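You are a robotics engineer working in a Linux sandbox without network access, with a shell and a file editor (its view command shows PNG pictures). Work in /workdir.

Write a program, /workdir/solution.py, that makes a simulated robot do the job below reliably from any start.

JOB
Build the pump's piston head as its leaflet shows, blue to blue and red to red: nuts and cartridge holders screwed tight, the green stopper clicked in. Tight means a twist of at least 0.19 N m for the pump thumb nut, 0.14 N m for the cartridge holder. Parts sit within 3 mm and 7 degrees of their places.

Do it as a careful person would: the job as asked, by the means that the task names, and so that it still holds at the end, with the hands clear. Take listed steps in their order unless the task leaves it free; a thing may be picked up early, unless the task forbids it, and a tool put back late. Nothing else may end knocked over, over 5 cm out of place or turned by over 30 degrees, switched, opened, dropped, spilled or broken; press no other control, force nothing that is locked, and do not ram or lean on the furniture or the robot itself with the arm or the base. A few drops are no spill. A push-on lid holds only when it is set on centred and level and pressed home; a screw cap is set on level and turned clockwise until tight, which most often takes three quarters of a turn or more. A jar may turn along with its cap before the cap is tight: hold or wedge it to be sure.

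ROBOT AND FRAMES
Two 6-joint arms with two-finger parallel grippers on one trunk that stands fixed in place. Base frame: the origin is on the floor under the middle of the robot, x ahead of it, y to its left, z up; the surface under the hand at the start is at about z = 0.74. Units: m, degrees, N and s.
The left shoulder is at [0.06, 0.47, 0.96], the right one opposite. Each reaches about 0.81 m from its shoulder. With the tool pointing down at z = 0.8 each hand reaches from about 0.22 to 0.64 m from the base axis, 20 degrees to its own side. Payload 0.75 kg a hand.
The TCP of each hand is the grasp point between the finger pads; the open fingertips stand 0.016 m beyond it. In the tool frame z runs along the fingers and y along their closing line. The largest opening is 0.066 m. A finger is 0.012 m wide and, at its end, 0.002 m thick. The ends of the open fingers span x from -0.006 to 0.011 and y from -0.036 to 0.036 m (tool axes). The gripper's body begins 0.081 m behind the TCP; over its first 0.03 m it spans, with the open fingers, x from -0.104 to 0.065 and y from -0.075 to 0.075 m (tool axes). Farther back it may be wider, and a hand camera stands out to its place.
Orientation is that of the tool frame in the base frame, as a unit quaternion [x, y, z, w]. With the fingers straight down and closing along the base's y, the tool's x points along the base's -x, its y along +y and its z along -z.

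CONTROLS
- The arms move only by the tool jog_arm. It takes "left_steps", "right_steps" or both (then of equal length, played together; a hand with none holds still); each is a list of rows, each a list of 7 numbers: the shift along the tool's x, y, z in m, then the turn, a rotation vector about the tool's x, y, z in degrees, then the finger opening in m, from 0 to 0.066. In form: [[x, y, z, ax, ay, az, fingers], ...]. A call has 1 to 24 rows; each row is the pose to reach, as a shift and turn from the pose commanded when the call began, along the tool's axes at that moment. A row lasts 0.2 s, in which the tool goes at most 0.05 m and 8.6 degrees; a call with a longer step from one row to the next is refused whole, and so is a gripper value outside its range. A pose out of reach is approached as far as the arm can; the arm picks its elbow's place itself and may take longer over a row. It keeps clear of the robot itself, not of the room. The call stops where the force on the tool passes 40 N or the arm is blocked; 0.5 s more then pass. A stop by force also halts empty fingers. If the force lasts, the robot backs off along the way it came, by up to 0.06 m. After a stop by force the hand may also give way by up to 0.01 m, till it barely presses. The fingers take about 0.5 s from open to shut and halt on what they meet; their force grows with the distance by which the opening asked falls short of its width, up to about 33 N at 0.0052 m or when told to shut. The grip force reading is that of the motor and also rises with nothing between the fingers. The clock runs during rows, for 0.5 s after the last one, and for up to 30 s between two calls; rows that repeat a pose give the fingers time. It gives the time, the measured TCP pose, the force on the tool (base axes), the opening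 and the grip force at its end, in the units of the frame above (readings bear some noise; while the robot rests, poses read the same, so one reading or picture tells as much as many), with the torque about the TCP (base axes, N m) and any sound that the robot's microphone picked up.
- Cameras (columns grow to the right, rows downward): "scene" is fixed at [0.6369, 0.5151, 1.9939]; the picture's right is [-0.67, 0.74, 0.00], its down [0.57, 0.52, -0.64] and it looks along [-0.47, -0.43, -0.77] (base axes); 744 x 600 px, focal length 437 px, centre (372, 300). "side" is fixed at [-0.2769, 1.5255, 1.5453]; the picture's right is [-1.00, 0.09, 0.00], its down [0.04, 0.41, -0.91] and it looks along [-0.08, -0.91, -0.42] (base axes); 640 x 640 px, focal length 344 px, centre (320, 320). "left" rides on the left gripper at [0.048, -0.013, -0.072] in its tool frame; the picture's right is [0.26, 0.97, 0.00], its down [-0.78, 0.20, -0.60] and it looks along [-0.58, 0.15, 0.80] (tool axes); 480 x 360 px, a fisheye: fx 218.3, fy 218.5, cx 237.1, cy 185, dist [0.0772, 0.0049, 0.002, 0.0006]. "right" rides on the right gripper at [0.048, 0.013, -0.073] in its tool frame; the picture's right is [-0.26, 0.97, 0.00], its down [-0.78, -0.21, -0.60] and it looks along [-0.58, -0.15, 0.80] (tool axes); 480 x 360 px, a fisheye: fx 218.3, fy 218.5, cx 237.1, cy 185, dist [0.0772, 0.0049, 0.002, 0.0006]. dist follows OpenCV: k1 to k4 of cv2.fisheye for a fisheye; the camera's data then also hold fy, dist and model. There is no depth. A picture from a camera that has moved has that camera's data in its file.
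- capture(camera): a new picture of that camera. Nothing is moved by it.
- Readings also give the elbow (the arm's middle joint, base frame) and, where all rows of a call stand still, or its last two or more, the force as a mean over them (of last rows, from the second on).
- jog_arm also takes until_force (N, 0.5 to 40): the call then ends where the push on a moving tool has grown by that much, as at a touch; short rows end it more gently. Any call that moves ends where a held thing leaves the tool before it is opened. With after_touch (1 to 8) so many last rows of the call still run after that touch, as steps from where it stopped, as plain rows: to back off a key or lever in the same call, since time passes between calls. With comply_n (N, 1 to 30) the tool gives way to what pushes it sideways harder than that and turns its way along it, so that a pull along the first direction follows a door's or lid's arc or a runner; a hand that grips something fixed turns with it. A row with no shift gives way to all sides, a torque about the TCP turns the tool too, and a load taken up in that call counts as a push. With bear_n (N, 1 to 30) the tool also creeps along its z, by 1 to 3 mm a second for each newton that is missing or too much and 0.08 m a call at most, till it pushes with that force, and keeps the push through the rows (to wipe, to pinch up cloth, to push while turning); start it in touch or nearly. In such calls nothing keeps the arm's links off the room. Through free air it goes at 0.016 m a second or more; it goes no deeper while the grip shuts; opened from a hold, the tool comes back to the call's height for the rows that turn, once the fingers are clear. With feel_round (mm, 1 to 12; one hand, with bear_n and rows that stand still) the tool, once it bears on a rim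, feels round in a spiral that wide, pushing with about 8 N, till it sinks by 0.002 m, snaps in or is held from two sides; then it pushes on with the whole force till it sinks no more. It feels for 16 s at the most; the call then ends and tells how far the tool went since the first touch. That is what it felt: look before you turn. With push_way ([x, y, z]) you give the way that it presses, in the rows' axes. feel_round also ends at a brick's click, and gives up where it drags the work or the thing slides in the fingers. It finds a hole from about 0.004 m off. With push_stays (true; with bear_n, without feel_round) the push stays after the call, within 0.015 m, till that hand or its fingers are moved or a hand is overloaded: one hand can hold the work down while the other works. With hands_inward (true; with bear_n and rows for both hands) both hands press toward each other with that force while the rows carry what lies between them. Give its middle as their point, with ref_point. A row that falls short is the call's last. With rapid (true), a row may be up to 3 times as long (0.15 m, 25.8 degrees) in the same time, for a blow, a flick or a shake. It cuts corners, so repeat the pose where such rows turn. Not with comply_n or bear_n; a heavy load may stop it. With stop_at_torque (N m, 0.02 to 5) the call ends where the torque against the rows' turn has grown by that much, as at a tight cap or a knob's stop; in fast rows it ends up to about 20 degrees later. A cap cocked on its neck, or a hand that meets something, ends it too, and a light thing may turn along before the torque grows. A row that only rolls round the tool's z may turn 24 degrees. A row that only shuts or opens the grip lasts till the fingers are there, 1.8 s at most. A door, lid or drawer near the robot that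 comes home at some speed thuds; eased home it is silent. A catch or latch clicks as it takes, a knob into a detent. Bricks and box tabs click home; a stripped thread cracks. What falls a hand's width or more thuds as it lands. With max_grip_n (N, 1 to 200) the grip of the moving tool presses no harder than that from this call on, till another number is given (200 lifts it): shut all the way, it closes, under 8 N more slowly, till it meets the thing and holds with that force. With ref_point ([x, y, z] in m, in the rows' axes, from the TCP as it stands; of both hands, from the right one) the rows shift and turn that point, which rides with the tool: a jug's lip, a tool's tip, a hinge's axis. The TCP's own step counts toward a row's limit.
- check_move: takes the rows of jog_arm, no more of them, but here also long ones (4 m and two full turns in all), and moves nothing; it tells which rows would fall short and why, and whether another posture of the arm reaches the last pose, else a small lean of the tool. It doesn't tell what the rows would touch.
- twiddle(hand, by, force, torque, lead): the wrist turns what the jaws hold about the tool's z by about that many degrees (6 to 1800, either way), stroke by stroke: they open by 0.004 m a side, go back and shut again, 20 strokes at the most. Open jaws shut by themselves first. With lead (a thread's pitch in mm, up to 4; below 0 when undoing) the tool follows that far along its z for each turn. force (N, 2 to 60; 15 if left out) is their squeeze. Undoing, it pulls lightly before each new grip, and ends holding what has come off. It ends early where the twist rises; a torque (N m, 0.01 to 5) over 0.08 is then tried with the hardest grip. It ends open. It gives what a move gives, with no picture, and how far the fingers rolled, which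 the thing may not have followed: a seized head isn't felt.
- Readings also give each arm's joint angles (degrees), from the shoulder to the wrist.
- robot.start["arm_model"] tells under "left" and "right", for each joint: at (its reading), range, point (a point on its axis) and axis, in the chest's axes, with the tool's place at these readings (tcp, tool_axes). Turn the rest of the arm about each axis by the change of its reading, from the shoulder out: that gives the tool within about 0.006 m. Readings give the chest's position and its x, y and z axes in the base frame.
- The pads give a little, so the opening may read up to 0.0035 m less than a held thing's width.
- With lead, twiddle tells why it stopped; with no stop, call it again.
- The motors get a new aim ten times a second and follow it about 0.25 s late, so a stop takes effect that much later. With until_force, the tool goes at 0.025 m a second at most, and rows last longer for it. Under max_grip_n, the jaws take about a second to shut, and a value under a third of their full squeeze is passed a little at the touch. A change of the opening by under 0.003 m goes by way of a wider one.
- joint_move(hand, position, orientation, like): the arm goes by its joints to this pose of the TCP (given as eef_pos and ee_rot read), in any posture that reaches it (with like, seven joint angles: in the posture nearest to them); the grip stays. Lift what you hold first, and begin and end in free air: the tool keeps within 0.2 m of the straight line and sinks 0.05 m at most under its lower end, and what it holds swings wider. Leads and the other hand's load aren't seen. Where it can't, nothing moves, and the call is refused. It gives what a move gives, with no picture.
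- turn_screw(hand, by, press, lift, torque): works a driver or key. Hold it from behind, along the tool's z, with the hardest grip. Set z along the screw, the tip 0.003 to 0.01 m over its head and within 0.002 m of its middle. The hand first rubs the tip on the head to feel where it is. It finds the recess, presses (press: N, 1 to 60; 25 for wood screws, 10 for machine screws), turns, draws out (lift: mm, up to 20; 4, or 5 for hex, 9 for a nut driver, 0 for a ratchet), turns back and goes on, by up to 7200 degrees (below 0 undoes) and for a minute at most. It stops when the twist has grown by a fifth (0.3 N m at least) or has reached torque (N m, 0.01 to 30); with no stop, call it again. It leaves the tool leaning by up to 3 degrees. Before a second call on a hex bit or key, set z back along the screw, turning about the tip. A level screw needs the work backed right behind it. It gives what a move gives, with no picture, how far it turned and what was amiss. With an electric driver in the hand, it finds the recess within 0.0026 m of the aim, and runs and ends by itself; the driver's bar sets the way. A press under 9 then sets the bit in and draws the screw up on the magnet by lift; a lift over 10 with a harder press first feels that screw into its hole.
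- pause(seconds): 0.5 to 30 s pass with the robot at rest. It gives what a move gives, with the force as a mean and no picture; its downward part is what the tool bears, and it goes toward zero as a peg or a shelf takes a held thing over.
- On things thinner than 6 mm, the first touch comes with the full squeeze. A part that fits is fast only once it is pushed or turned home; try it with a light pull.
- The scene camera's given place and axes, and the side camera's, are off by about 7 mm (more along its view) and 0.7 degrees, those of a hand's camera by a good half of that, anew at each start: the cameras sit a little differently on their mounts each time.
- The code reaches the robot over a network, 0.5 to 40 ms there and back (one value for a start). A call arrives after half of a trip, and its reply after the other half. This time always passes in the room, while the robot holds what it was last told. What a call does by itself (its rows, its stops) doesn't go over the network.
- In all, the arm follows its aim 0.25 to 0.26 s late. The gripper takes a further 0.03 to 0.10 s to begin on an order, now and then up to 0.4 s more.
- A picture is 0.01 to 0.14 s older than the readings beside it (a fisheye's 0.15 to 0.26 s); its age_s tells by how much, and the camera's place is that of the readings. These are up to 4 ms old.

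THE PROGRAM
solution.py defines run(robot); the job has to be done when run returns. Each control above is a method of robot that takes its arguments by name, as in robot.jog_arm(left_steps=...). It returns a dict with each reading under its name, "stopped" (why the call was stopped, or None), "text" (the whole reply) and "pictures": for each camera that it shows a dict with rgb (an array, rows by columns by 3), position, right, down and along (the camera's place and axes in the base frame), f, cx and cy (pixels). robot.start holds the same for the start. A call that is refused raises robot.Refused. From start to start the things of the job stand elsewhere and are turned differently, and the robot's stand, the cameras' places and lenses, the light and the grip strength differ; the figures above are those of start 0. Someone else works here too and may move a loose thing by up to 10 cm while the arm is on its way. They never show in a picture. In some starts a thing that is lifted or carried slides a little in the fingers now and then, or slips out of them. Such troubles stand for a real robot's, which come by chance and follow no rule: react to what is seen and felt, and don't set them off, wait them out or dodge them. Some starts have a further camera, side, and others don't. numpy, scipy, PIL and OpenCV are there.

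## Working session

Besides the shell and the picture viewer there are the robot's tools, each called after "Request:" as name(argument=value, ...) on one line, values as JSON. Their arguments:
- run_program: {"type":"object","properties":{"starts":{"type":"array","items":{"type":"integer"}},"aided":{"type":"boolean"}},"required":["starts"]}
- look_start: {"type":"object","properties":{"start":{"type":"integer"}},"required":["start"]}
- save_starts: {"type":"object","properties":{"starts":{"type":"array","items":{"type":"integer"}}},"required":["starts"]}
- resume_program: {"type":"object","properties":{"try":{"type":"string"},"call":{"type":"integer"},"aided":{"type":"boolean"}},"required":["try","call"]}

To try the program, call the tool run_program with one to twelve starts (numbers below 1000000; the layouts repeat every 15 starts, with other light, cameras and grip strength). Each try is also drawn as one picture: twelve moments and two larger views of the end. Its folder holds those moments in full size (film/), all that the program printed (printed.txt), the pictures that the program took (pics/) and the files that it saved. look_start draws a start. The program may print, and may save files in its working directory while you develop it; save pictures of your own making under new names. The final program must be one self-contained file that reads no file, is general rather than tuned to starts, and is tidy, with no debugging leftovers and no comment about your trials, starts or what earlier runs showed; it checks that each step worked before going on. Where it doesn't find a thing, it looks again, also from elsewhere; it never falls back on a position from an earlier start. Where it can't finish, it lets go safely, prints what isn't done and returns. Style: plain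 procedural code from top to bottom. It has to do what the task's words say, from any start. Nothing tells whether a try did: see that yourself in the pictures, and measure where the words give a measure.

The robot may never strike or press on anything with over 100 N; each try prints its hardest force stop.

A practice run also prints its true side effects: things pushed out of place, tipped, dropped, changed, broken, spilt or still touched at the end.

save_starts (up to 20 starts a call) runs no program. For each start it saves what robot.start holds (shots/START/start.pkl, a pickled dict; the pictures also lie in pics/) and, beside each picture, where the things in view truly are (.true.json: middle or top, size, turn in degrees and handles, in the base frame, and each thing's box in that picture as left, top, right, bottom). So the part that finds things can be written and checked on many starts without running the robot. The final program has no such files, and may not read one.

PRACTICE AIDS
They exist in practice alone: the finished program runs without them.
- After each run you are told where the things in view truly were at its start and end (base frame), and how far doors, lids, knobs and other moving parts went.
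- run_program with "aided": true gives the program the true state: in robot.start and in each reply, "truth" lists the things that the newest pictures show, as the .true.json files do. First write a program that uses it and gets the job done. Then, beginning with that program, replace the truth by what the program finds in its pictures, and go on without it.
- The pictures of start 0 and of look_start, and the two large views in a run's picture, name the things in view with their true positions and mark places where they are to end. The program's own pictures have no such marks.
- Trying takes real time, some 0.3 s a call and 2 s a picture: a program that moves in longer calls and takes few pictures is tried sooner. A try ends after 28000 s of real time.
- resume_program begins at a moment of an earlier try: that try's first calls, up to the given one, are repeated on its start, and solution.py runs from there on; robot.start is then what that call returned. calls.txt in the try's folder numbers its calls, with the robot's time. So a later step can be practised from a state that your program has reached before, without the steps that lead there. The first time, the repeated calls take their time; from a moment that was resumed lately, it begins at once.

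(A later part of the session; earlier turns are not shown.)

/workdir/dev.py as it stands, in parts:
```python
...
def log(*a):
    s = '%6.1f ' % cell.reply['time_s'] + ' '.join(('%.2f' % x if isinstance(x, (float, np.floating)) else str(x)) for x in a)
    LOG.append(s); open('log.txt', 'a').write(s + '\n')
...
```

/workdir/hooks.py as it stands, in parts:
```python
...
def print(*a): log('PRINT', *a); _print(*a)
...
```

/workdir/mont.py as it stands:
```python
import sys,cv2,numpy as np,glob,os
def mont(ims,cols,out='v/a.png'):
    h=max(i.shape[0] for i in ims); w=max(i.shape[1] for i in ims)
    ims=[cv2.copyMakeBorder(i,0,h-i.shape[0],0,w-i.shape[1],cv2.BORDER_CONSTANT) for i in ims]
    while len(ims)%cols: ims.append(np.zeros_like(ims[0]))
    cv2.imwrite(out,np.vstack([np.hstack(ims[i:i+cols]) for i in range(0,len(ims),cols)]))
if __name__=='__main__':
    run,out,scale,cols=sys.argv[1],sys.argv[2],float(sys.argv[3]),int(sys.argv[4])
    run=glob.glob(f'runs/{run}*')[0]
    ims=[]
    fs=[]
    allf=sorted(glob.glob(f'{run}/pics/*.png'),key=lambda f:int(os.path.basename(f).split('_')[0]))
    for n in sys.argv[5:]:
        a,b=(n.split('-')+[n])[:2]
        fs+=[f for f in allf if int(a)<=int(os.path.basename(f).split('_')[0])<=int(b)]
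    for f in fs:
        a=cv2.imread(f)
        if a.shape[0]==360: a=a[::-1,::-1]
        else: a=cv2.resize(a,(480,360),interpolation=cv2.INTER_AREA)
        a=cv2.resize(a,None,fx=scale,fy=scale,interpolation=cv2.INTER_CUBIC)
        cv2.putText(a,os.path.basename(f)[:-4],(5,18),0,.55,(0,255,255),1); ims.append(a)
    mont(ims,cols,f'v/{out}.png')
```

```bash
cd /workdir && awk '/FIT pump head/{f=1} f' runs/024_start95/log.txt | grep -v -E "^ *[0-9.]+    (press|steer|glide|sink)" | cut -c1-170 | awk 'NR>38' | head -120; cat sn.py | head -40
```

```text
 493.0   hold v58 cam 0.00/0 fits 0.66/0.40 0.67/0.40 0.66/0.40 moved [-0.05  0.06  0.03  0.18  0.07 -0.06] camjump [0. 0. 0.] at [  0.14  -2.79 131.92   0.06   0.28]
 502.5    unlocated 0.00 0.00
 502.5   hold v59 cam 0.00/0 fits 0.64/0.38 0.70/0.42 0.71/0.43 moved [ 0.19 -0.15 -0.15 -0.62 -0.31  0.1 ] camjump [-0.  0.  0.] at [  1.25   1.69 134.2   -0.49   0.72]
 513.1    unlocated 0.00 0.00
 513.1   hold v60 cam 0.00/0 fits 0.63/0.39 0.67/0.40 0.67/0.40 moved [ 0.09 -0.21  0.23  0.38 -0.15  0.07] camjump [ 0. -0. -0.] at [  1.75  -1.18 132.38  -0.09   0.19]
 522.9    unlocated 0.00 0.00
 522.9   hold v61 cam 0.00/0 fits 0.70/0.42 0.71/0.43 0.70/0.42 moved [-0.2  -0.03 -0.04 -0.02  0.24  0.  ] camjump [0. 0. 0.] at [  3.8   -2.34 132.92  -0.01   0.37]
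 537.0    unlocated 0.00 0.00
 537.0   hold v62 cam 0.00/0 fits 0.66/0.40 0.69/0.42 0.68/0.41 moved [ 0.02 -0.14  0.04  0.13  0.02 -0.14] camjump [-0. -0.  0.] at [  0.41  -3.15 133.8    0.03   0.06]
 544.3    unlocated 0.00 0.00
 544.3   hold v63 cam 0.00/0 fits 0.69/0.42 0.68/0.41 0.69/0.41 moved [-0.14  0.09 -0.12 -0.21  0.25 -0.03] camjump [ 0. -0.  0.] at [  0.72   1.88 133.99   0.27   0.53]
 549.1   WORKED pump head calls 53 reached -0.78 of 47.00 q [ 32.  59.  41.  56.  57. -74.]
 555.2    unlocated 0.00 0.00
 555.2   hold v64 cam 0.00/0 fits 0.64/0.39 0.68/0.41 0.68/0.41 moved [ 0.25 -0.11  0.07  0.11 -0.44  0.04] camjump [ 0. -0.  0.] at [  0.01   2.21 146.03   1.55   0.49]
 557.9    unlocated 0.00 0.00
 557.9   hold v65 cam 0.00/0 fits 0.63/0.38 0.69/0.41 0.61/0.37 moved [-0.02  0.11 -0.01  0.04  0.05 -0.02] camjump [-0.  0.  0.] at [  1.69  -1.06 147.23   0.01   0.01]
 559.5    unlocated 0.00 0.00
 559.5   hold v66 cam 0.00/0 fits 0.64/0.39 0.69/0.41 0.69/0.42 moved [-0.11 -0.07  0.01  0.02  0.19  0.01] camjump [0. 0. 0.] at [  1.96   0.28 135.29  -0.15   0.13]
 569.5    unlocated 0.00 0.00
 569.5   hold v67 cam 0.00/0 fits 0.65/0.39 0.68/0.41 0.68/0.41 moved [ 0.07  0.66  0.07  0.16 -0.06  0.2 ] camjump [0. 0. 0.] at [  1.19  -0.22 130.71   0.03   0.2 ]
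 579.9    unlocated 0.00 0.00
 579.9   hold v68 cam 0.00/0 fits 0.72/0.43 0.72/0.43 0.71/0.43 moved [-0.17 -0.18 -0.19  0.    0.28 -0.19] camjump [0. 0. 0.] at [  0.61  -1.8  133.04   0.47   0.05]
 589.9    unlocated 0.00 0.00
 589.9   hold v69 cam 0.00/0 fits 0.67/0.40 0.67/0.40 0.66/0.40 moved [-0.01  0.07  0.01  0.12 -0.04 -0.05] camjump [0. 0. 0.] at [  3.01   0.94 139.85  -0.82  -0.24]
 600.1    unlocated 0.00 0.00
 600.1   hold v70 cam 0.00/0 fits 0.70/0.42 0.70/0.42 0.70/0.42 moved [-0.   -0.08  0.03 -0.06  0.02 -0.02] camjump [ 0. -0.  0.] at [ -1.88  -2.65 130.29   0.34   0.75]
 609.7    unlocated 0.00 0.00
 609.7   hold v71 cam 0.00/0 fits 0.66/0.40 0.65/0.39 0.70/0.42 moved [ 0.26  0.06 -0.07 -0.26 -0.41  0.11] camjump [ 0. -0.  0.] at [  2.    -0.65 135.76  -0.51   0.17]
 618.7    unlocated 0.00 0.00
 618.7   hold v72 cam 0.00/0 fits 0.70/0.42 0.62/0.38 0.70/0.42 moved [-0.28 -0.12  0.13 -0.03  0.44 -0.01] camjump [0. 0. 0.] at [  0.28  -4.41 131.08   0.68   0.5 ]
 626.7    unlocated 0.00 0.00
 626.7   hold v73 cam 0.00/0 fits 0.64/0.39 0.69/0.41 0.70/0.42 moved [ 0.2  -0.2  -0.08 -0.26 -0.33  0.04] camjump [0. 0. 0.] at [  1.94   2.18 134.1   -0.43   0.5 ]
 630.6   WORKED pump head calls 51 reached -0.56 of 47.00 q [ 32.  58.  42.  56.  56. -76.]
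 636.7    unlocated 0.00 0.00
 636.7   hold v74 cam 0.00/0 fits 0.67/0.40 0.68/0.41 0.68/0.41 moved [-0.2  -0.11  0.03  0.05  0.33 -0.01] camjump [-0.  0.  0.] at [  1.96   2.44 149.23   0.9    0.36]
 636.7 PRINT Looking again, as the pump head does not go in.
 649.6    unlocated 0.00 0.00
 649.6   hold v75 cam 0.00/0 fits 0.68/0.41 0.71/0.43 0.71/0.43 moved [ 0.03 -0.21 -0.19 -0.    0.17 -0.62] camjump [-0. -0.  0.] at [-112.02  121.74   19.65    1.25   -0
 654.0    unlocated 0.00 0.00
 654.0   hold v76 cam 0.00/0 fits 0.60/0.36 0.64/0.38 0.64/0.38 moved [ 0.08  0.06  0.24  0.21 -0.15  0.01] camjump [-0. -0.  0.] at [-107.93  118.08    7.34    0.82   -0
 661.7   see v77 cam 0.70/280 fits 0.53/0.40 0.75/0.53 moved [ 9.51  3.22  0.39 -0.01 -0.15 -1.26]
 708.9 DRIVE [0. 0. 0. 0. 0. 0.]
 708.9   GUIDE pump head 6 0.39 0.24 [-0.2   0.09 79.81  0.05 -0.05]
 708.9 STOCK missing [] pump head 0.73 [-97 123   0   0   0]; stopper 0.64 [  84 -264    0    0    0]; inlet cartridge 0.70 [-111   11    0    0    0]; outlet cartridge 0
 708.9 TAKE pump head right cost 8.11 direct True from [-97.48 123.3    0.14  -0.19   0.06] lean 55 cant 0 q [ 64.  67.  49. -65.  32.  84.] to [0. 0.]
 717.0   see v78 cam 0.66/229 fits 0.74/0.53 0.74/0.53 moved [-0.08 -0.6   0.15  0.1  -0.02  0.2 ]
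 720.0    gripped 26 N [-0.28  1.82 -1.28 -0.15  0.65  0.22] F [-4.5 -6.5  4.7] w 49.7
 732.5 PRINT Looking again, as the right arm does not follow.
 738.8    unlocated 0.00 0.00
 738.8   hold v79 cam 0.00/0 fits 0.51/0.30 0.51/0.31 0.67/0.40 moved [-6.27 -3.42  0.51  0.16 -0.32 -1.46] camjump [ 0. -0.  0.] at [-114.05  116.82   22.64    0.11   -0
 740.4    unlocated 0.00 0.00
 740.4   hold v80 cam 0.00/0 fits 0.70/0.42 0.69/0.42 0.70/0.42 moved [-0.14  0.07  0.06  0.22  0.23 -0.07] camjump [ 0. -0.  0.] at [-107.72  117.58    4.63    1.14   -0
 747.9   see v81 cam 0.67/235 fits 0.75/0.55 0.75/0.55 moved [ 7.08  3.23  0.27  0.   -0.17  2.46]
 795.2 DRIVE [0. 0. 0. 0. 0. 0.]
 795.2   GUIDE pump head 6 0.43 0.26 [-0.19  0.06 79.66 -0.04  0.06]
 795.2 STOCK missing [] pump head 0.74 [-101  125    0    0    0]; stopper 0.62 [  84 -264    0    0    0]; inlet cartridge 0.71 [-111   11    0    0    0]; outlet cartri
 795.2 TAKE pump head right cost 10.40 direct True from [-101.03  124.51    0.12   -0.33    0.17] lean 55 cant 0 q [ 64.  65.  52. -68.  28.  84.] to [0. 0.]
 803.5   see v82 cam 0.69/260 fits 0.74/0.55 0.74/0.55 moved [-0.28 -0.76  0.13  0.06  0.04  0.22]
 807.5    gripped 26 N [ 0.59  0.22  0.65  0.56  0.22 -0.16] F [-3.7 -7.2  6.5] w 49.7
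 823.2    unlocated 0.00 0.00
 823.2   hold v83 cam 0.00/0 fits 0.45/0.27 0.59/0.36 0.61/0.36 moved [-0.2  -3.87  0.39  0.49  0.43 -0.2 ] camjump [0. 0. 0.] at [  0.8   -5.18 149.17   0.23  -0.25]
 824.8    unlocated 0.00 0.00
 824.8   hold v84 cam 0.00/0 fits 0.59/0.36 0.61/0.37 0.63/0.38 moved [ 0.17 -0.    0.01  0.    0.05 -0.02] camjump [0. 0. 0.] at [  0.72  -0.79 132.34   0.08   0.14]
 834.8    unlocated 0.00 0.00
 834.8   hold v85 cam 0.00/0 fits 0.60/0.36 0.60/0.36 0.63/0.38 moved [-0.09  0.01 -0.02 -0.02  0.04  0.08] camjump [0. 0. 0.] at [ -0.98  -0.81 133.89   0.37   0.39]
 846.5    unlocated 0.00 0.00
 846.5   hold v86 cam 0.00/0 fits 0.60/0.36 0.57/0.34 0.65/0.39 moved [ 0.04 -0.65  0.04 -0.35 -0.16  0.05] camjump [ 0.  0. -0.] at [ -0.45  -1.96 135.54   0.14   0.53]
 852.0    unlocated 0.00 0.00
 852.0   hold v87 cam 0.00/0 fits 0.63/0.38 0.63/0.38 0.66/0.40 moved [-0.29  0.05  0.03 -0.04  0.32  0.23] camjump [-0.  0.  0.] at [  0.97  -1.53 132.39   0.01   0.6 ]
 863.1    unlocated 0.00 0.00
 863.1   hold v88 cam 0.00/0 fits 0.61/0.37 0.59/0.35 0.61/0.37 moved [ 0.09  0.05 -0.01  0.05 -0.02  0.08] camjump [ 0. -0.  0.] at [ -0.47  -1.98 131.4   -0.52   0.66]
 873.0    unlocated 0.00 0.00
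 873.0   hold v89 cam 0.00/0 fits 0.50/0.30 0.69/0.42 0.52/0.31 moved [-1.38 -2.23  0.15 -0.79 -0.75  1.37] camjump [ 0. -0.  0.] at [ -0.33  -2.9  138.82  -0.56   0.94]
 884.7    unlocated 0.00 0.00
 884.7   hold v90 cam 0.00/0 fits 0.62/0.37 0.64/0.38 0.70/0.42 moved [-0.15 -0.66 -0.07 -0.03  0.21  0.14] camjump [ 0. -0.  0.] at [ -0.02  -3.8  131.32   0.4    0.17]
 891.5    unlocated 0.00 0.00
 891.5   hold v91 cam 0.00/0 fits 0.66/0.40 0.69/0.41 0.54/0.33 moved [-0.09 -0.86  0.09 -0.14  0.18 -0.01] camjump [-0.  0.  0.] at [ -0.51  -0.93 131.04   0.49   0.72]
 896.4   WORKED pump head calls 54 reached -0.42 of 47.00 q [ 32.  57.  44.  58.  56. -78.]
 902.5    unlocated 0.00 0.00
 902.5   hold v92 cam 0.00/0 fits 0.63/0.40 0.72/0.45 0.84/0.50 moved [-0.06 -2.08  0.03 -0.82  0.02 -0.07] camjump [-0. -0.  0.] at [  1.02  -1.06 150.08   0.27   0.26]
 904.1    unlocated 0.00 0.00
 904.1   hold v93 cam 0.00/0 fits 0.72/0.43 0.68/0.41 0.86/0.52 moved [ 0.08 -0.59  0.02 -0.04 -0.09  0.06] camjump [0. 0. 0.] at [ -0.84  -2.13 145.36  -0.09   0.44]
 905.8    unlocated 0.00 0.00
 905.8   hold v94 cam 0.00/0 fits 0.74/0.45 0.70/0.42 0.86/0.52 moved [ 0.   -0.22 -0.01 -0.01 -0.03 -0.03] camjump [ 0. -0.  0.] at [ -0.18  -1.01 132.63  -0.19  -0.01]
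 914.6    unlocated 0.00 0.00
 914.6   hold v95 cam 0.00/0 fits 0.80/0.48 0.79/0.48 0.92/0.55 moved [-0.11 -0.62 -0.12 -0.95  0.15  0.02] camjump [ 0. -0.  0.] at [ -1.71  -2.65 130.55   0.62   1.59]
 923.7    unlocated 0.00 0.00
 923.7   hold v96 cam 0.00/0 fits 0.73/0.44 0.73/0.44 0.87/0.52 moved [ 1.12  0.32  0.5   0.17 -1.79 -0.22] camjump [-0.  0. -0.] at [  1.54  -3.53 131.83  -1.35   0.02]
 929.2    unlocated 0.00 0.00
 929.2   hold v97 cam 0.00/0 fits 0.49/0.29 0.55/0.33 0.57/0.34 moved [ 0.1  -0.64  0.56  0.41  0.12  0.03] camjump [ 0. -0.  0.] at [ -0.3   -1.23 132.56   0.35   0.07]
 939.2    unlocated 0.00 0.00
 939.2   hold v98 cam 0.00/0 fits 0.56/0.34 0.73/0.44 0.73/0.44 moved [-1.32  1.66  2.1   1.81  2.07  0.05] camjump [0. 0. 0.] at [ -3.93   0.2  135.1    2.36  -1.62]
 949.3    unlocated 0.00 0.00
 949.3   hold v99 cam 0.00/0 fits 0.19/0.12 0.82/0.49 0.92/0.55 moved [-0.35 -0.38 -5.14 -3.77  0.46  0.04] camjump [ 0. -0. -0.] at [  1.17  -2.33 132.92   0.63   4.04]
 959.6    unlocated 0.00 0.00
 959.6   hold v100 cam 0.00/0 fits 0.92/0.55 0.92/0.55 0.92/0.55 moved [ 0.03 -0.51  0.32  0.23 -0.01  0.09] camjump [-0.  0.  0.] at [  0.26  -4.63 129.67  -0.04   0.37]
 968.2    unlocated 0.00 0.00
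 968.2   hold v101 cam 0.00/0 fits 0.12/0.07 0.61/0.37 0.79/0.47 moved [ 0.36  2.48  6.27  4.49 -0.49 -0.16] camjump [0. 0. 0.] at [  1.03   3.67 143.76  -0.1   -4.4 ]
 972.1   WORKED pump head calls 46 reached -4.34 of 47.00 q [ 31.  57.  46.  61.  54. -81.]
 978.6    unlocated 0.00 0.00
 978.6   hold v102 cam 0.00/0 fits 0.28/0.17 0.57/0.35 0.57/0.34 moved [ 0.14  0.15  1.67  1.21 -0.17 -0.06] camjump [ 0. -0.  0.] at [  0.72   2.14 151.57   0.24  -5.17]
 979.9    unlocated 0.00 0.00
 979.9   hold v103 cam 0.00/0 fits 0.57/0.34 0.58/0.35 0.58/0.35 moved [-0.16 -0.37 -0.1  -0.03  0.35  0.14] camjump [0. 0. 0.] at [ -0.37  -1.17 145.25   0.47   0.29]
 981.5    unlocated 0.00 0.00
 981.5   hold v104 cam 0.00/0 fits 0.56/0.33 0.57/0.34 0.57/0.34 moved [ 0.06 -0.42 -0.06 -0.04  0.04  0.18] camjump [0. 0. 0.] at [  0.06   1.76 138.5   -0.14  -0.39]
 995.3    unlocated 0.00 0.00
 995.3   hold v105 cam 0.00/0 fits 0.12/0.07 0.52/0.31 0.48/0.29 moved [ 0.37  2.39  1.97  1.44 -0.14 -0.05] camjump [-0.  0.  0.] at [ -1.8    3.48 144.18   0.04  -1.48]
1005.7    unlocated 0.00 0.00
1005.7   hold v106 cam 0.00/0 fits 0.43/0.26 0.49/0.30 0.52/0.31 moved [-0.23 -0.39 -1.59 -1.19 -0.11 -0.44] camjump [-0.  0.  0.] at [  0.63  -3.65 142.44  -0.28   1.26]
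1014.5    unlocated 0.00 0.00
1014.5   hold v107 cam 0.00/0 fits 0.47/0.28 0.51/0.31 0.50/0.30 moved [0.08 0.17 0.4  0.48 0.06 0.11] camjump [-0.  0.  0.] at [ -0.18   2.65 140.98   0.16  -0.7 ]
1026.6    unlocated 0.00 0.00
1026.6   hold v108 cam 0.00/0 fits 0.51/0.30 0.48/0.29 0.48/0.29 moved [ 0.14 -0.13  0.36  0.19  0.12  0.24] camjump [ 0. -0.  0.] at [ -0.49  -2.72 142.52   0.39   0.02]
1036.6    unlocated 0.00 0.00
1036.6   hold v109 cam 0.00/0 fits 0.48/0.29 0.49/0.29 0.49/0.29 moved [ 0.13  0.13  0.31  0.15 -0.11 -0.12] camjump [ 0. -0.  0.] at [  0.64  -1.01 137.74   0.31  -0.05]
1046.3    unlocated 0.00 0.00
1046.3   hold v110 cam 0.00/0 fits 0.45/0.27 0.50/0.30 0.52/0.31 moved [ 0.19 -1.23  1.99  1.37 -0.97 -0.93] camjump [0. 0. 0.] at [ -1.1   -4.15 139.88  -0.44  -1.33]
1053.7    unlocated 0.00 0.00
1053.7   hold v111 cam 0.00/0 fits 0.48/0.29 0.46/0.28 0.47/0.29 moved [-0.16 -0.04 -0.77 -0.57  0.18 -0.11] camjump [ 0. -0.  0.] at [ -0.4    1.75 143.15   0.22   0.58]
1057.6   WORKED pump head calls 54 reached -9.27 of 47.00 q [ 32.  61.  35.  49.  61. -69.]
import sys,glob,cv2,os
from mont import mont
run=glob.glob(f'runs/{sys.argv[1]}')[0]; cols=int(sys.argv[2]); sc=float(sys.argv[3]); crop=sys.argv[4]=='c'
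fs=sorted(glob.glob(run+'/v*.jpg')); ims=[]
for n in sys.argv[5:]:
    if n[0].isdigit():
        a,b=(n.split('-')+[n])[:2]; sel=[f for f in fs if int(a)<=int(os.path.basename(f)[1:4])<=int(b)]
    else: sel=[f for f in fs if n in os.path.basename(f)]
    for f in sel:
        a=cv2.imread(f)
        if crop: a=a[220:660,240:720]
        a=cv2.resize(a,None,fx=sc,fy=sc,interpolation=cv2.INTER_AREA if sc<1 else cv2.INTER_CUBIC); cv2.putText(a,os.path.basename(f)[1:-4],(4,16),0,.5,(0,255,255),1); ims.append(a)
mont(ims,cols)
```

```bash
cd /workdir && python3 sn.py 024_start95 3 0.6 f 29 44 46 53 76 93; awk '/FIT pump head/{f=1} f' runs/024_start95/log.txt | grep -E "TAKE|WORKED|PRINT|SEATED|stopped" | cut -c1-170 | head -30
```

```text
 344.0 TAKE pump head right cost 16.11 direct False from [  35.19 -224.76   -0.3    -0.18   -0.  ] lean 10 cant 0 q [ 22.  58.  50.  10.  68. -72.] to [  24. -224.]
 376.7 TAKE pump head right cost 6.97 direct True from [  24.82 -224.26   -0.22   -0.     -0.18] lean 55 cant 0 q [  13.   46.   95.   97.   37. -131.] to [0. 0.]
 466.2   WORKED pump head calls 58 reached -1.34 of 47.00 q [ 32.  57.  43.  55.  55. -77.]
 549.1   WORKED pump head calls 53 reached -0.78 of 47.00 q [ 32.  59.  41.  56.  57. -74.]
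 630.6   WORKED pump head calls 51 reached -0.56 of 47.00 q [ 32.  58.  42.  56.  56. -76.]
 636.7 PRINT Looking again, as the pump head does not go in.
 708.9 TAKE pump head right cost 8.11 direct True from [-97.48 123.3    0.14  -0.19   0.06] lean 55 cant 0 q [ 64.  67.  49. -65.  32.  84.] to [0. 0.]
 732.5 PRINT Looking again, as the right arm does not follow.
 795.2 TAKE pump head right cost 10.40 direct True from [-101.03  124.51    0.12   -0.33    0.17] lean 55 cant 0 q [ 64.  65.  52. -68.  28.  84.] to [0. 0.]
 896.4   WORKED pump head calls 54 reached -0.42 of 47.00 q [ 32.  57.  44.  58.  56. -78.]
 972.1   WORKED pump head calls 46 reached -4.34 of 47.00 q [ 31.  57.  46.  61.  54. -81.]
1057.6   WORKED pump head calls 54 reached -9.27 of 47.00 q [ 32.  61.  35.  49.  61. -69.]
1066.7 PRINT Looking again, as the pump head does not go in.
1082.6    TEXT 763 jog_arm stopped in row 6 (right hand): the force on the tool passed its limit at 40 N (the readings are from after the stop); the commanded pose is now
1084.3 PRINT Looking again, as a move was stopped in row 6 (right hand): the force on the tool passed its limit at 40 N (the readings are from after the stop); the comman
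1149.3 TAKE pump head right cost 10.35 direct True from [  34.13 -214.58    0.11   -0.02    0.09] lean 55 cant 0 q [  14.   47.   92.   97.   36. -128.] to [0. 0.]
1177.2   WORKED pump head calls 7 reached 46.44 of 47.00 q [ 31.  60.  47.  58.  54. -84.]
1182.1   SEATED pump head v120 cam 0.89/76 fits 0.71/0.62 0.27/0.23 [ 0.05  0.42 -0.29  0.07  0.45  0.02]
1182.1 TAKE thumb nut left cost 1.31 direct True from [-226.9   -23.89   -6.33    0.02    0.  ] lean 25 cant 0 q [-69.  48.  76.  30.  46. -79.] to [ 0. 63.]
1203.8   WORKED thumb nut calls 2 reached 6.57 of 7.30 q [-38.  48.  50.  -3.  60.  -4.]
1207.0   SEATED thumb nut v124 cam 0.81/728 fits 0.26/0.25 0.80/0.80 0.81/0.80 0.81/0.81 0.81/0.75 [-0.51 -0.24  6.    1.01 -0.35  0.01]
1221.3   SEATED thumb nut v125 cam 0.77/543 fits 0.31/0.31 0.32/0.32 0.78/0.77 0.27/0.27 0.81/0.74 [-0.56 -0.46  6.   -0.51 -0.54  0.  ]
1404.8    TEXT 905 jog_arm stopped in row 13 (left hand): the torque grew by the amount asked; the commanded pose is now the measured one
1425.7    TEXT 909 jog_arm stopped in row 6 (left hand): the torque grew by the amount asked; the commanded pose is now the measured one
1435.7   SEATED thumb nut v126 cam 0.76/563 fits 0.77/0.76 0.24/0.24 0.25/0.22 0.23/0.18 0.38/0.22 [-0.56 -0.37 -0.   -0.36 -0.57 -0.  ]
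1435.7 TAKE thumb nut right cost 1.51 direct True from [-117.83 -293.48   -0.27   -0.01   -0.  ] lean 25 cant 0 q [  14.   29.  115.   44.   33. -103.] to [ -0. -63.]
1455.9   WORKED thumb nut calls 1 reached 7.25 of 7.30 q [39. 47. 52.  3. 57.  1.]
1459.3   SEATED thumb nut v130 cam 0.79/601 fits 0.84/0.84 0.85/0.85 0.85/0.85 0.86/0.85 0.87/0.81 [-0.62 -0.19  6.06 -0.45  0.08  0.  ]
1473.8   SEATED thumb nut v131 cam 0.75/353 fits 0.24/0.18 0.84/0.73 0.84/0.74 0.28/0.23 0.88/0.71 [-0.6  -0.15  5.73 -0.39  0.06  0.  ]
1650.3    TEXT 978 jog_arm stopped in row 5 (right hand): the torque grew by the amount asked; the commanded pose is now the measured one
```

View /workdir/v/a.png

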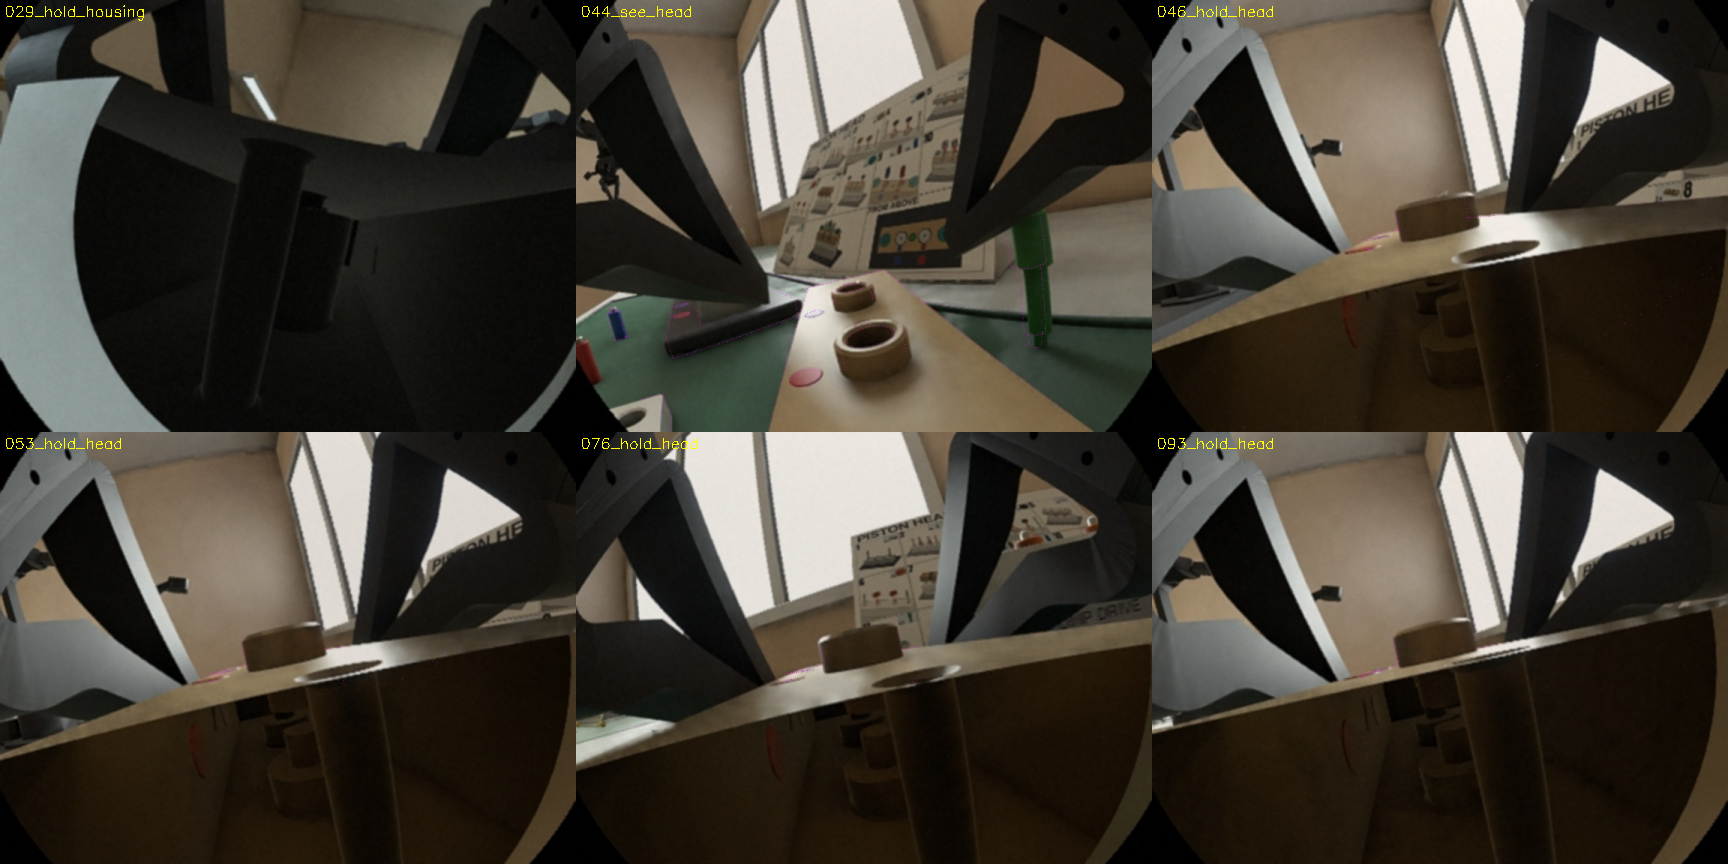

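```bash
cd /workdir && cat > g1.py <<'E'
import glob,re,sys
for r in sys.argv[1:]:
  for f in sorted(glob.glob(f'runs/{r}_start*/log.txt')):
    n=int(f.split('start')[1].split('/')[0]); cur=None; out=[]
    for l in open(f):
        if ' TAKE ' in l:
            if cur: out.append(cur)
            cur=None
            m=re.search(r'TAKE (wash housing|pump head) (\w+) cost (\S+) direct (\w+).*lean (\S+) cant (\S+)',l)
            if m: cur=dict(n=m[1][:4],h=m[2][0],c=m[3],d=m[4][0],lean=m[5],cant=m[6],un=0,v=0,w=[],s=[])
        elif cur:
            if 'unlocated' in l: cur['un']+=1
            if ' hold ' in l: cur['v']+=1; cur['s'].append(re.search(r'cam \S+/(\d+)',l)[1])
            if 'WORKED' in l: cur['w'].append(re.search(r'calls (\d+)',l)[1])
    if cur: out.append(cur)
    print(r,n,n%15,' | '.join(f"{c['n']} {c['h']}{c['lean']}/{c['cant']} {c['d']} c{c['c']} un{c['un']}/{c['v']} s{c['s'][-1] if c['s'] else ''} w{','.join(c['w'])}" for c in out))
E
python3 g1.py 022 023 024; cat t5.py
```

```text
022 62 2 wash l30/0 T c2.90 un0/4 s44 w27
022 63 3 wash l0/0 F c10.57 un0/2 s149 w | wash l45/0 T c4.26 un0/2 s56 w9 | pump r30/0 F c11.57 un0/2 s132 w | pump l40/0 T c3.68 un0/2 s58 w9
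022 64 4 wash l40/0 T c4.24 un0/3 s63 w18 | pump r30/0 T c6.18 un0/2 s57 w6
022 65 5 wash l55/0 T c8.77 un0/7 s36 w40 | pump r15/0 F c14.48 un0/2 s288 w | pump r55/0 T c6.16 un3/3 s0 w10
022 66 6 wash l46/8 F c31.90 un0/2 s134 w | wash r50/0 T c7.82 un3/3 s0 w20 | pump r5/0 F c18.26 un0/2 s278 w | pump r55/0 T c6.41 un5/5 s0 w24
022 67 7 wash l40/0 T c3.63 un0/2 s40 w9 | pump r5/0 F c10.33 un0/2 s215 w | pump r40/0 T c3.31 un0/2 s56 w7
022 69 9 wash l50/0 T c5.69 un2/2 s0 w8 | pump r25/0 T c1.81 un0/2 s66 w6
022 70 10 wash l55/0 T c8.38 un2/2 s0 w18 | pump r55/0 T c5.67 un0/5 s41 w26
022 71 11 wash l15/0 T c1.15 un0/2 s79 w8 | pump r35/0 F c12.04 un0/2 s203 w | pump l15/0 T c1.50 un0/2 s83 w7
022 72 12 wash l35/0 T c3.49 un0/2 s65 w11 | pump r40/0 T c2.95 un0/2 s46 w9
022 73 13 wash l25/0 F c12.82 un0/2 s192 w | wash r45/0 T c4.71 un0/0 s w | wash r45/0 T c4.78 un0/2 s46 w10 | pump r45/0 T c3.95 un1/2 s41 w9
022 74 14 wash l45/0 T c4.40 un0/2 s48 w8 | pump r25/0 F c12.29 un0/2 s126 w | pump l40/0 T c3.67 un0/5 s48 w28
023 75 0 wash l35/0 T c3.42 un0/2 s55 w9 | pump r40/0 T c3.15 un0/2 s65 w8
023 76 1 wash l40/0 T c4.17 un0/2 s64 w8 | pump r40/0 T c3.19 un0/2 s49 w6
023 77 2 wash l35/0 T c3.39 un0/2 s100 w11 | pump r25/0 F c14.29 un0/2 s332 w | pump l35/0 T c7.53 un0/2 s79 w10
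023 78 3 wash l0/0 F c10.90 un0/2 s160 w | wash l45/0 T c4.59 un2/3 s107 w14 | pump r30/0 F c11.71 un0/2 s141 w | pump l40/0 T c3.77 un0/2 s61 w5
023 80 5 wash l55/0 T c9.31 un2/2 s0 w11 | pump r15/0 F c14.59 un0/2 s319 w | pump r55/0 T c6.21 un0/3 s29 w14
023 81 6 wash l51/10 F c32.43 un0/3 s68 w | wash r50/0 T c8.08 un2/2 s0 w13 | pump r5/0 F c18.08 un0/2 s303 w | pump r55/0 T c6.40 un2/2 s0 w12
023 83 8 wash l35/0 T c3.46 un0/2 s53 w10 | pump r40/0 T c3.12 un0/2 s55 w8
023 84 9 
023 85 10 wash l55/0 T c8.81 un5/5 s0 w28 | pump r55/0 T c5.67 un2/2 s0 w7
023 86 11 wash l15/0 T c1.15 un0/2 s77 w8 | pump r35/0 F c12.17 un0/2 s201 w | pump l15/0 T c1.51 un0/2 s75 w7
023 88 13 wash l25/0 F c13.27 un0/2 s171 w | wash r45/0 T c5.15 un0/2 s44 w10 | pump r45/0 T c4.09 un0/2 s49 w8
023 89 14 wash l45/0 T c4.80 un0/2 s35 w8 | pump r25/0 F c12.51 un0/2 s145 w | pump l40/0 T c3.87 un0/2 s53 w6
024 100 10 wash l55/0 T c10.68 un5/5 s0 w | wash r50/0 T c8.22 un0/2 s40 w7 | pump r55/0 T c5.81 un4/9 s74 w | pump r55/0 T c6.14 un3/3 s0 w14
024 103 13 wash l25/0 F c15.34 un0/2 s119 w | wash r40/0 T c6.55 un0/2 s41 w8 | pump r45/0 T c4.14 un0/2 s46 w8
024 104 14 wash l50/0 T c6.31 un2/2 s0 w10 | pump r25/0 F c12.71 un0/2 s128 w | pump l40/0 T c3.96 un0/2 s38 w8
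024 79 4 wash l35/0 T c5.56 un0/2 s53 w8 | pump r30/0 T c9.61 un0/2 s66 w6
024 82 7 wash l35/0 T c5.11 un0/2 s55 w8 | pump r35/0 T c8.72 un0/2 s56 w7
024 87 12 wash l35/0 T c4.64 un0/2 s53 w8 | pump r40/0 T c3.11 un0/2 s47 w7
024 90 0 wash l35/0 T c4.37 un0/2 s63 w9 | pump r40/0 T c3.11 un0/2 s53 w5
024 92 2 wash l30/0 T c3.90 un0/2 s59 w9 | pump r25/0 F c14.71 un0/2 s380 w | pump l35/0 T c7.92 un0/2 s51 w11
024 93 3 wash l0/0 F c12.55 un0/2 s158 w | wash l50/0 T c6.14 un2/2 s0 w10 | pump r30/0 F c11.85 un0/2 s134 w | pump l40/0 T c3.84 un0/2 s60 w7
024 95 5 wash l55/0 T c11.06 un2/2 s0 w10 | pump r10/0 F c16.11 un0/2 s161 w | pump r55/0 T c6.97 un32/32 s0 w58,53,51 | pump r55/0 T c8.11 un2/2 s0 w | pump r55/0 T c10.40 un33/33 s0 w54,46,54 | pump r55/0 T c10.35 un2/2 s0 w7
024 96 6 wash l51/8 F c34.44 un0/2 s111 w | wash r50/0 T c9.93 un2/2 s0 w10 | pump r5/0 F c18.67 un0/2 s322 w | pump r55/0 T c6.99 un3/3 s0 w23
024 99 9 wash l50/0 T c7.56 un2/2 s0 w7 | pump r25/0 T c1.97 un0/2 s68 w7
from off import *
for k in KINDS.values(): k.table=grip_table(k)
for n in map(int,sys.argv[1:]):
    fresh(); T=cell.tray.T=pose((*np.array(BASES[n])/1000,.746)); cell.table=SimpleNamespace(T=T,shape=TABLE); cell.drive=body('drive block',T,True); cell.parts=truth(n)+[cell.drive]; t0=time.time()
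    cell.leaflet=SimpleNamespace(T=T@pose((.14,.03,0),rot_y(28*DEG)),shape=LEAFLET); out=[]; cell.tried=[]
    for name,k in KINDS.items():
        for y in k.seats:
            seat=T@pose((0,y,k.seat_z)); seats=[seat, seat @ pose(axes=rot_z(np.pi))] if name == "wash housing" else [seat]; s=name.split()[-1][:4]+':'
            for i in range(4):
                pl=[plan_carry(p,[shifted(x,k.release*UP) for x in seats]) for p in cell.parts if p.name==name and not p.fitted]
                if not pl: break
                p=min(pl,key=lambda x:x.cost); s+='%s%.0f/%.0f%s '%(p.arm.hand[0].upper(),np.arctan2(-p.grip[2,0],-p.grip[2,2])/DEG,p.cost,'@%.0f,%.0f'%(p.grip[2,1]/DEG,outreach(posture(p.arm,p.part.T@p.grip))[1]/MM) if k.long else '')
                p.part.T=p.target
                if p.direct: p.part.T=seat; p.part.fitted=True; break
            if k.lead and pl: z=plan_strokes(p.part,seat); s+='[%s%.0f %.0f..%.0f]'%(z.arm.hand[0].upper(),z.lean/DEG,*z.azimuths[[0,-1]]/DEG)
            if k.long or (pl and p.cost>8): out.append(s)
            elif k.lead: out.append(s[s.find('['):])
    print(n,'%.0fs'%(time.time()-t0),''.join(out))
```

```bash
cd /workdir && grep -n -B8 -A3 "passed its limit" runs/024_start100/log.txt | cut -c1-190 | head -70
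```

```text
150- 269.1   hold v33 cam 0.00/0 fits 0.29/0.20 0.34/0.26 0.71/0.57 moved [-0.35  1.01 -2.26  0.51  1.2  -0.83] camjump [ 0. -0.  0.] at [ -0.61   2.39 134.95   1.25  -1.1 ]
151- 270.0    steer [0.26 0.42 0.22 0.49 2.02 0.03] F [ 3.4 -1.9  1.3] w 49.6
152- 270.9    press [  0.45  -0.05 127.55   2.5   -0.21] F [-18.5  10.5   3.1] w 49.6
153- 271.9    press [ -0.22  -1.14 126.64   2.42  -0.11] F [-9.3  4.1  1.2] w 49.6
154- 272.8    press [ -0.13  -1.1  126.46   2.43  -0.31] F [-7.5  2.1  2.8] w 49.6
155- 273.7    press [ -0.08  -1.17 126.38   2.34  -0.38] F [-8.4  3.1  3.8] w 49.6
156- 281.9    glide [-1.07 -3.1  -6.55  0.49 -0.17 -0.58] F [ 27.4 -18.7  -8.3] w 49.6
157- 281.9    TEXT 214 jog_arm stops so far: 1, the hardest at 40 N
158: 281.9    TEXT 214 jog_arm stopped in row 7 (left hand): the force on the tool passed its limit at 40 N (the readings are from after the stop); the commanded pose is now the measured one
159- 283.6    guess [ -1.36  -0.54 141.34   0.37 -44.88] F [-6.1  1.5 -3.2] w 49.6
160: 283.6 PRINT Looking again, as a move was stopped in row 7 (left hand): the force on the tool passed its limit at 40 N (the readings are from after the stop); the commanded pose is now t
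161- 283.6    TEXT 215 jog_arm stops so far: 1, the hardest at 40 N
162- 288.9    TEXT 216 jog_arm stops so far: 1, the hardest at 40 N
163- 293.0    TEXT 217 jog_arm stops so far: 1, the hardest at 40 N
--
411- 525.4    TEXT 386 jog_arm stops so far: 1, the hardest at 40 N
412- 526.3    press [  1.84  -0.26 131.3    1.32  -0.7 ] F [-23.5 -15.4   6. ] w 49.6
413- 526.3    TEXT 387 jog_arm stops so far: 1, the hardest at 40 N
414- 531.6    TEXT 388 jog_arm stops so far: 1, the hardest at 40 N
415- 533.4    glide [-0.68  2.16 -5.15 -0.42 -0.81  0.9 ] F [27.5 20.9 -9. ] w 49.6
416- 533.4    TEXT 389 jog_arm stops so far: 1, the hardest at 40 N
417- 534.9    glide [-0.61  1.95 -8.35 -0.39 -0.61  0.68] F [25.  20.1 -9.7] w 49.6
418- 534.9    TEXT 390 jog_arm stops so far: 2, the hardest at 40 N
419: 534.9    TEXT 390 jog_arm stopped in row 5 (right hand): the force on the tool passed its limit at 40 N (the readings are from after the stop); the commanded pose is now the measured on
420- 536.4    guess [  0.45   1.16 140.37   1.49  45.04] F [-3.3 -1.6 -1.6] w 49.6
421: 536.4 PRINT Looking again, as a move was stopped in row 5 (right hand): the force on the tool passed its limit at 40 N (the readings are from after the stop); the commanded pose is now 
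422- 536.4    TEXT 391 jog_arm stops so far: 2, the hardest at 40 N
423- 541.0    TEXT 392 jog_arm stops so far: 2, the hardest at 40 N
424- 544.6    TEXT 393 joint_move stops so far: 2, the hardest at 40 N
```

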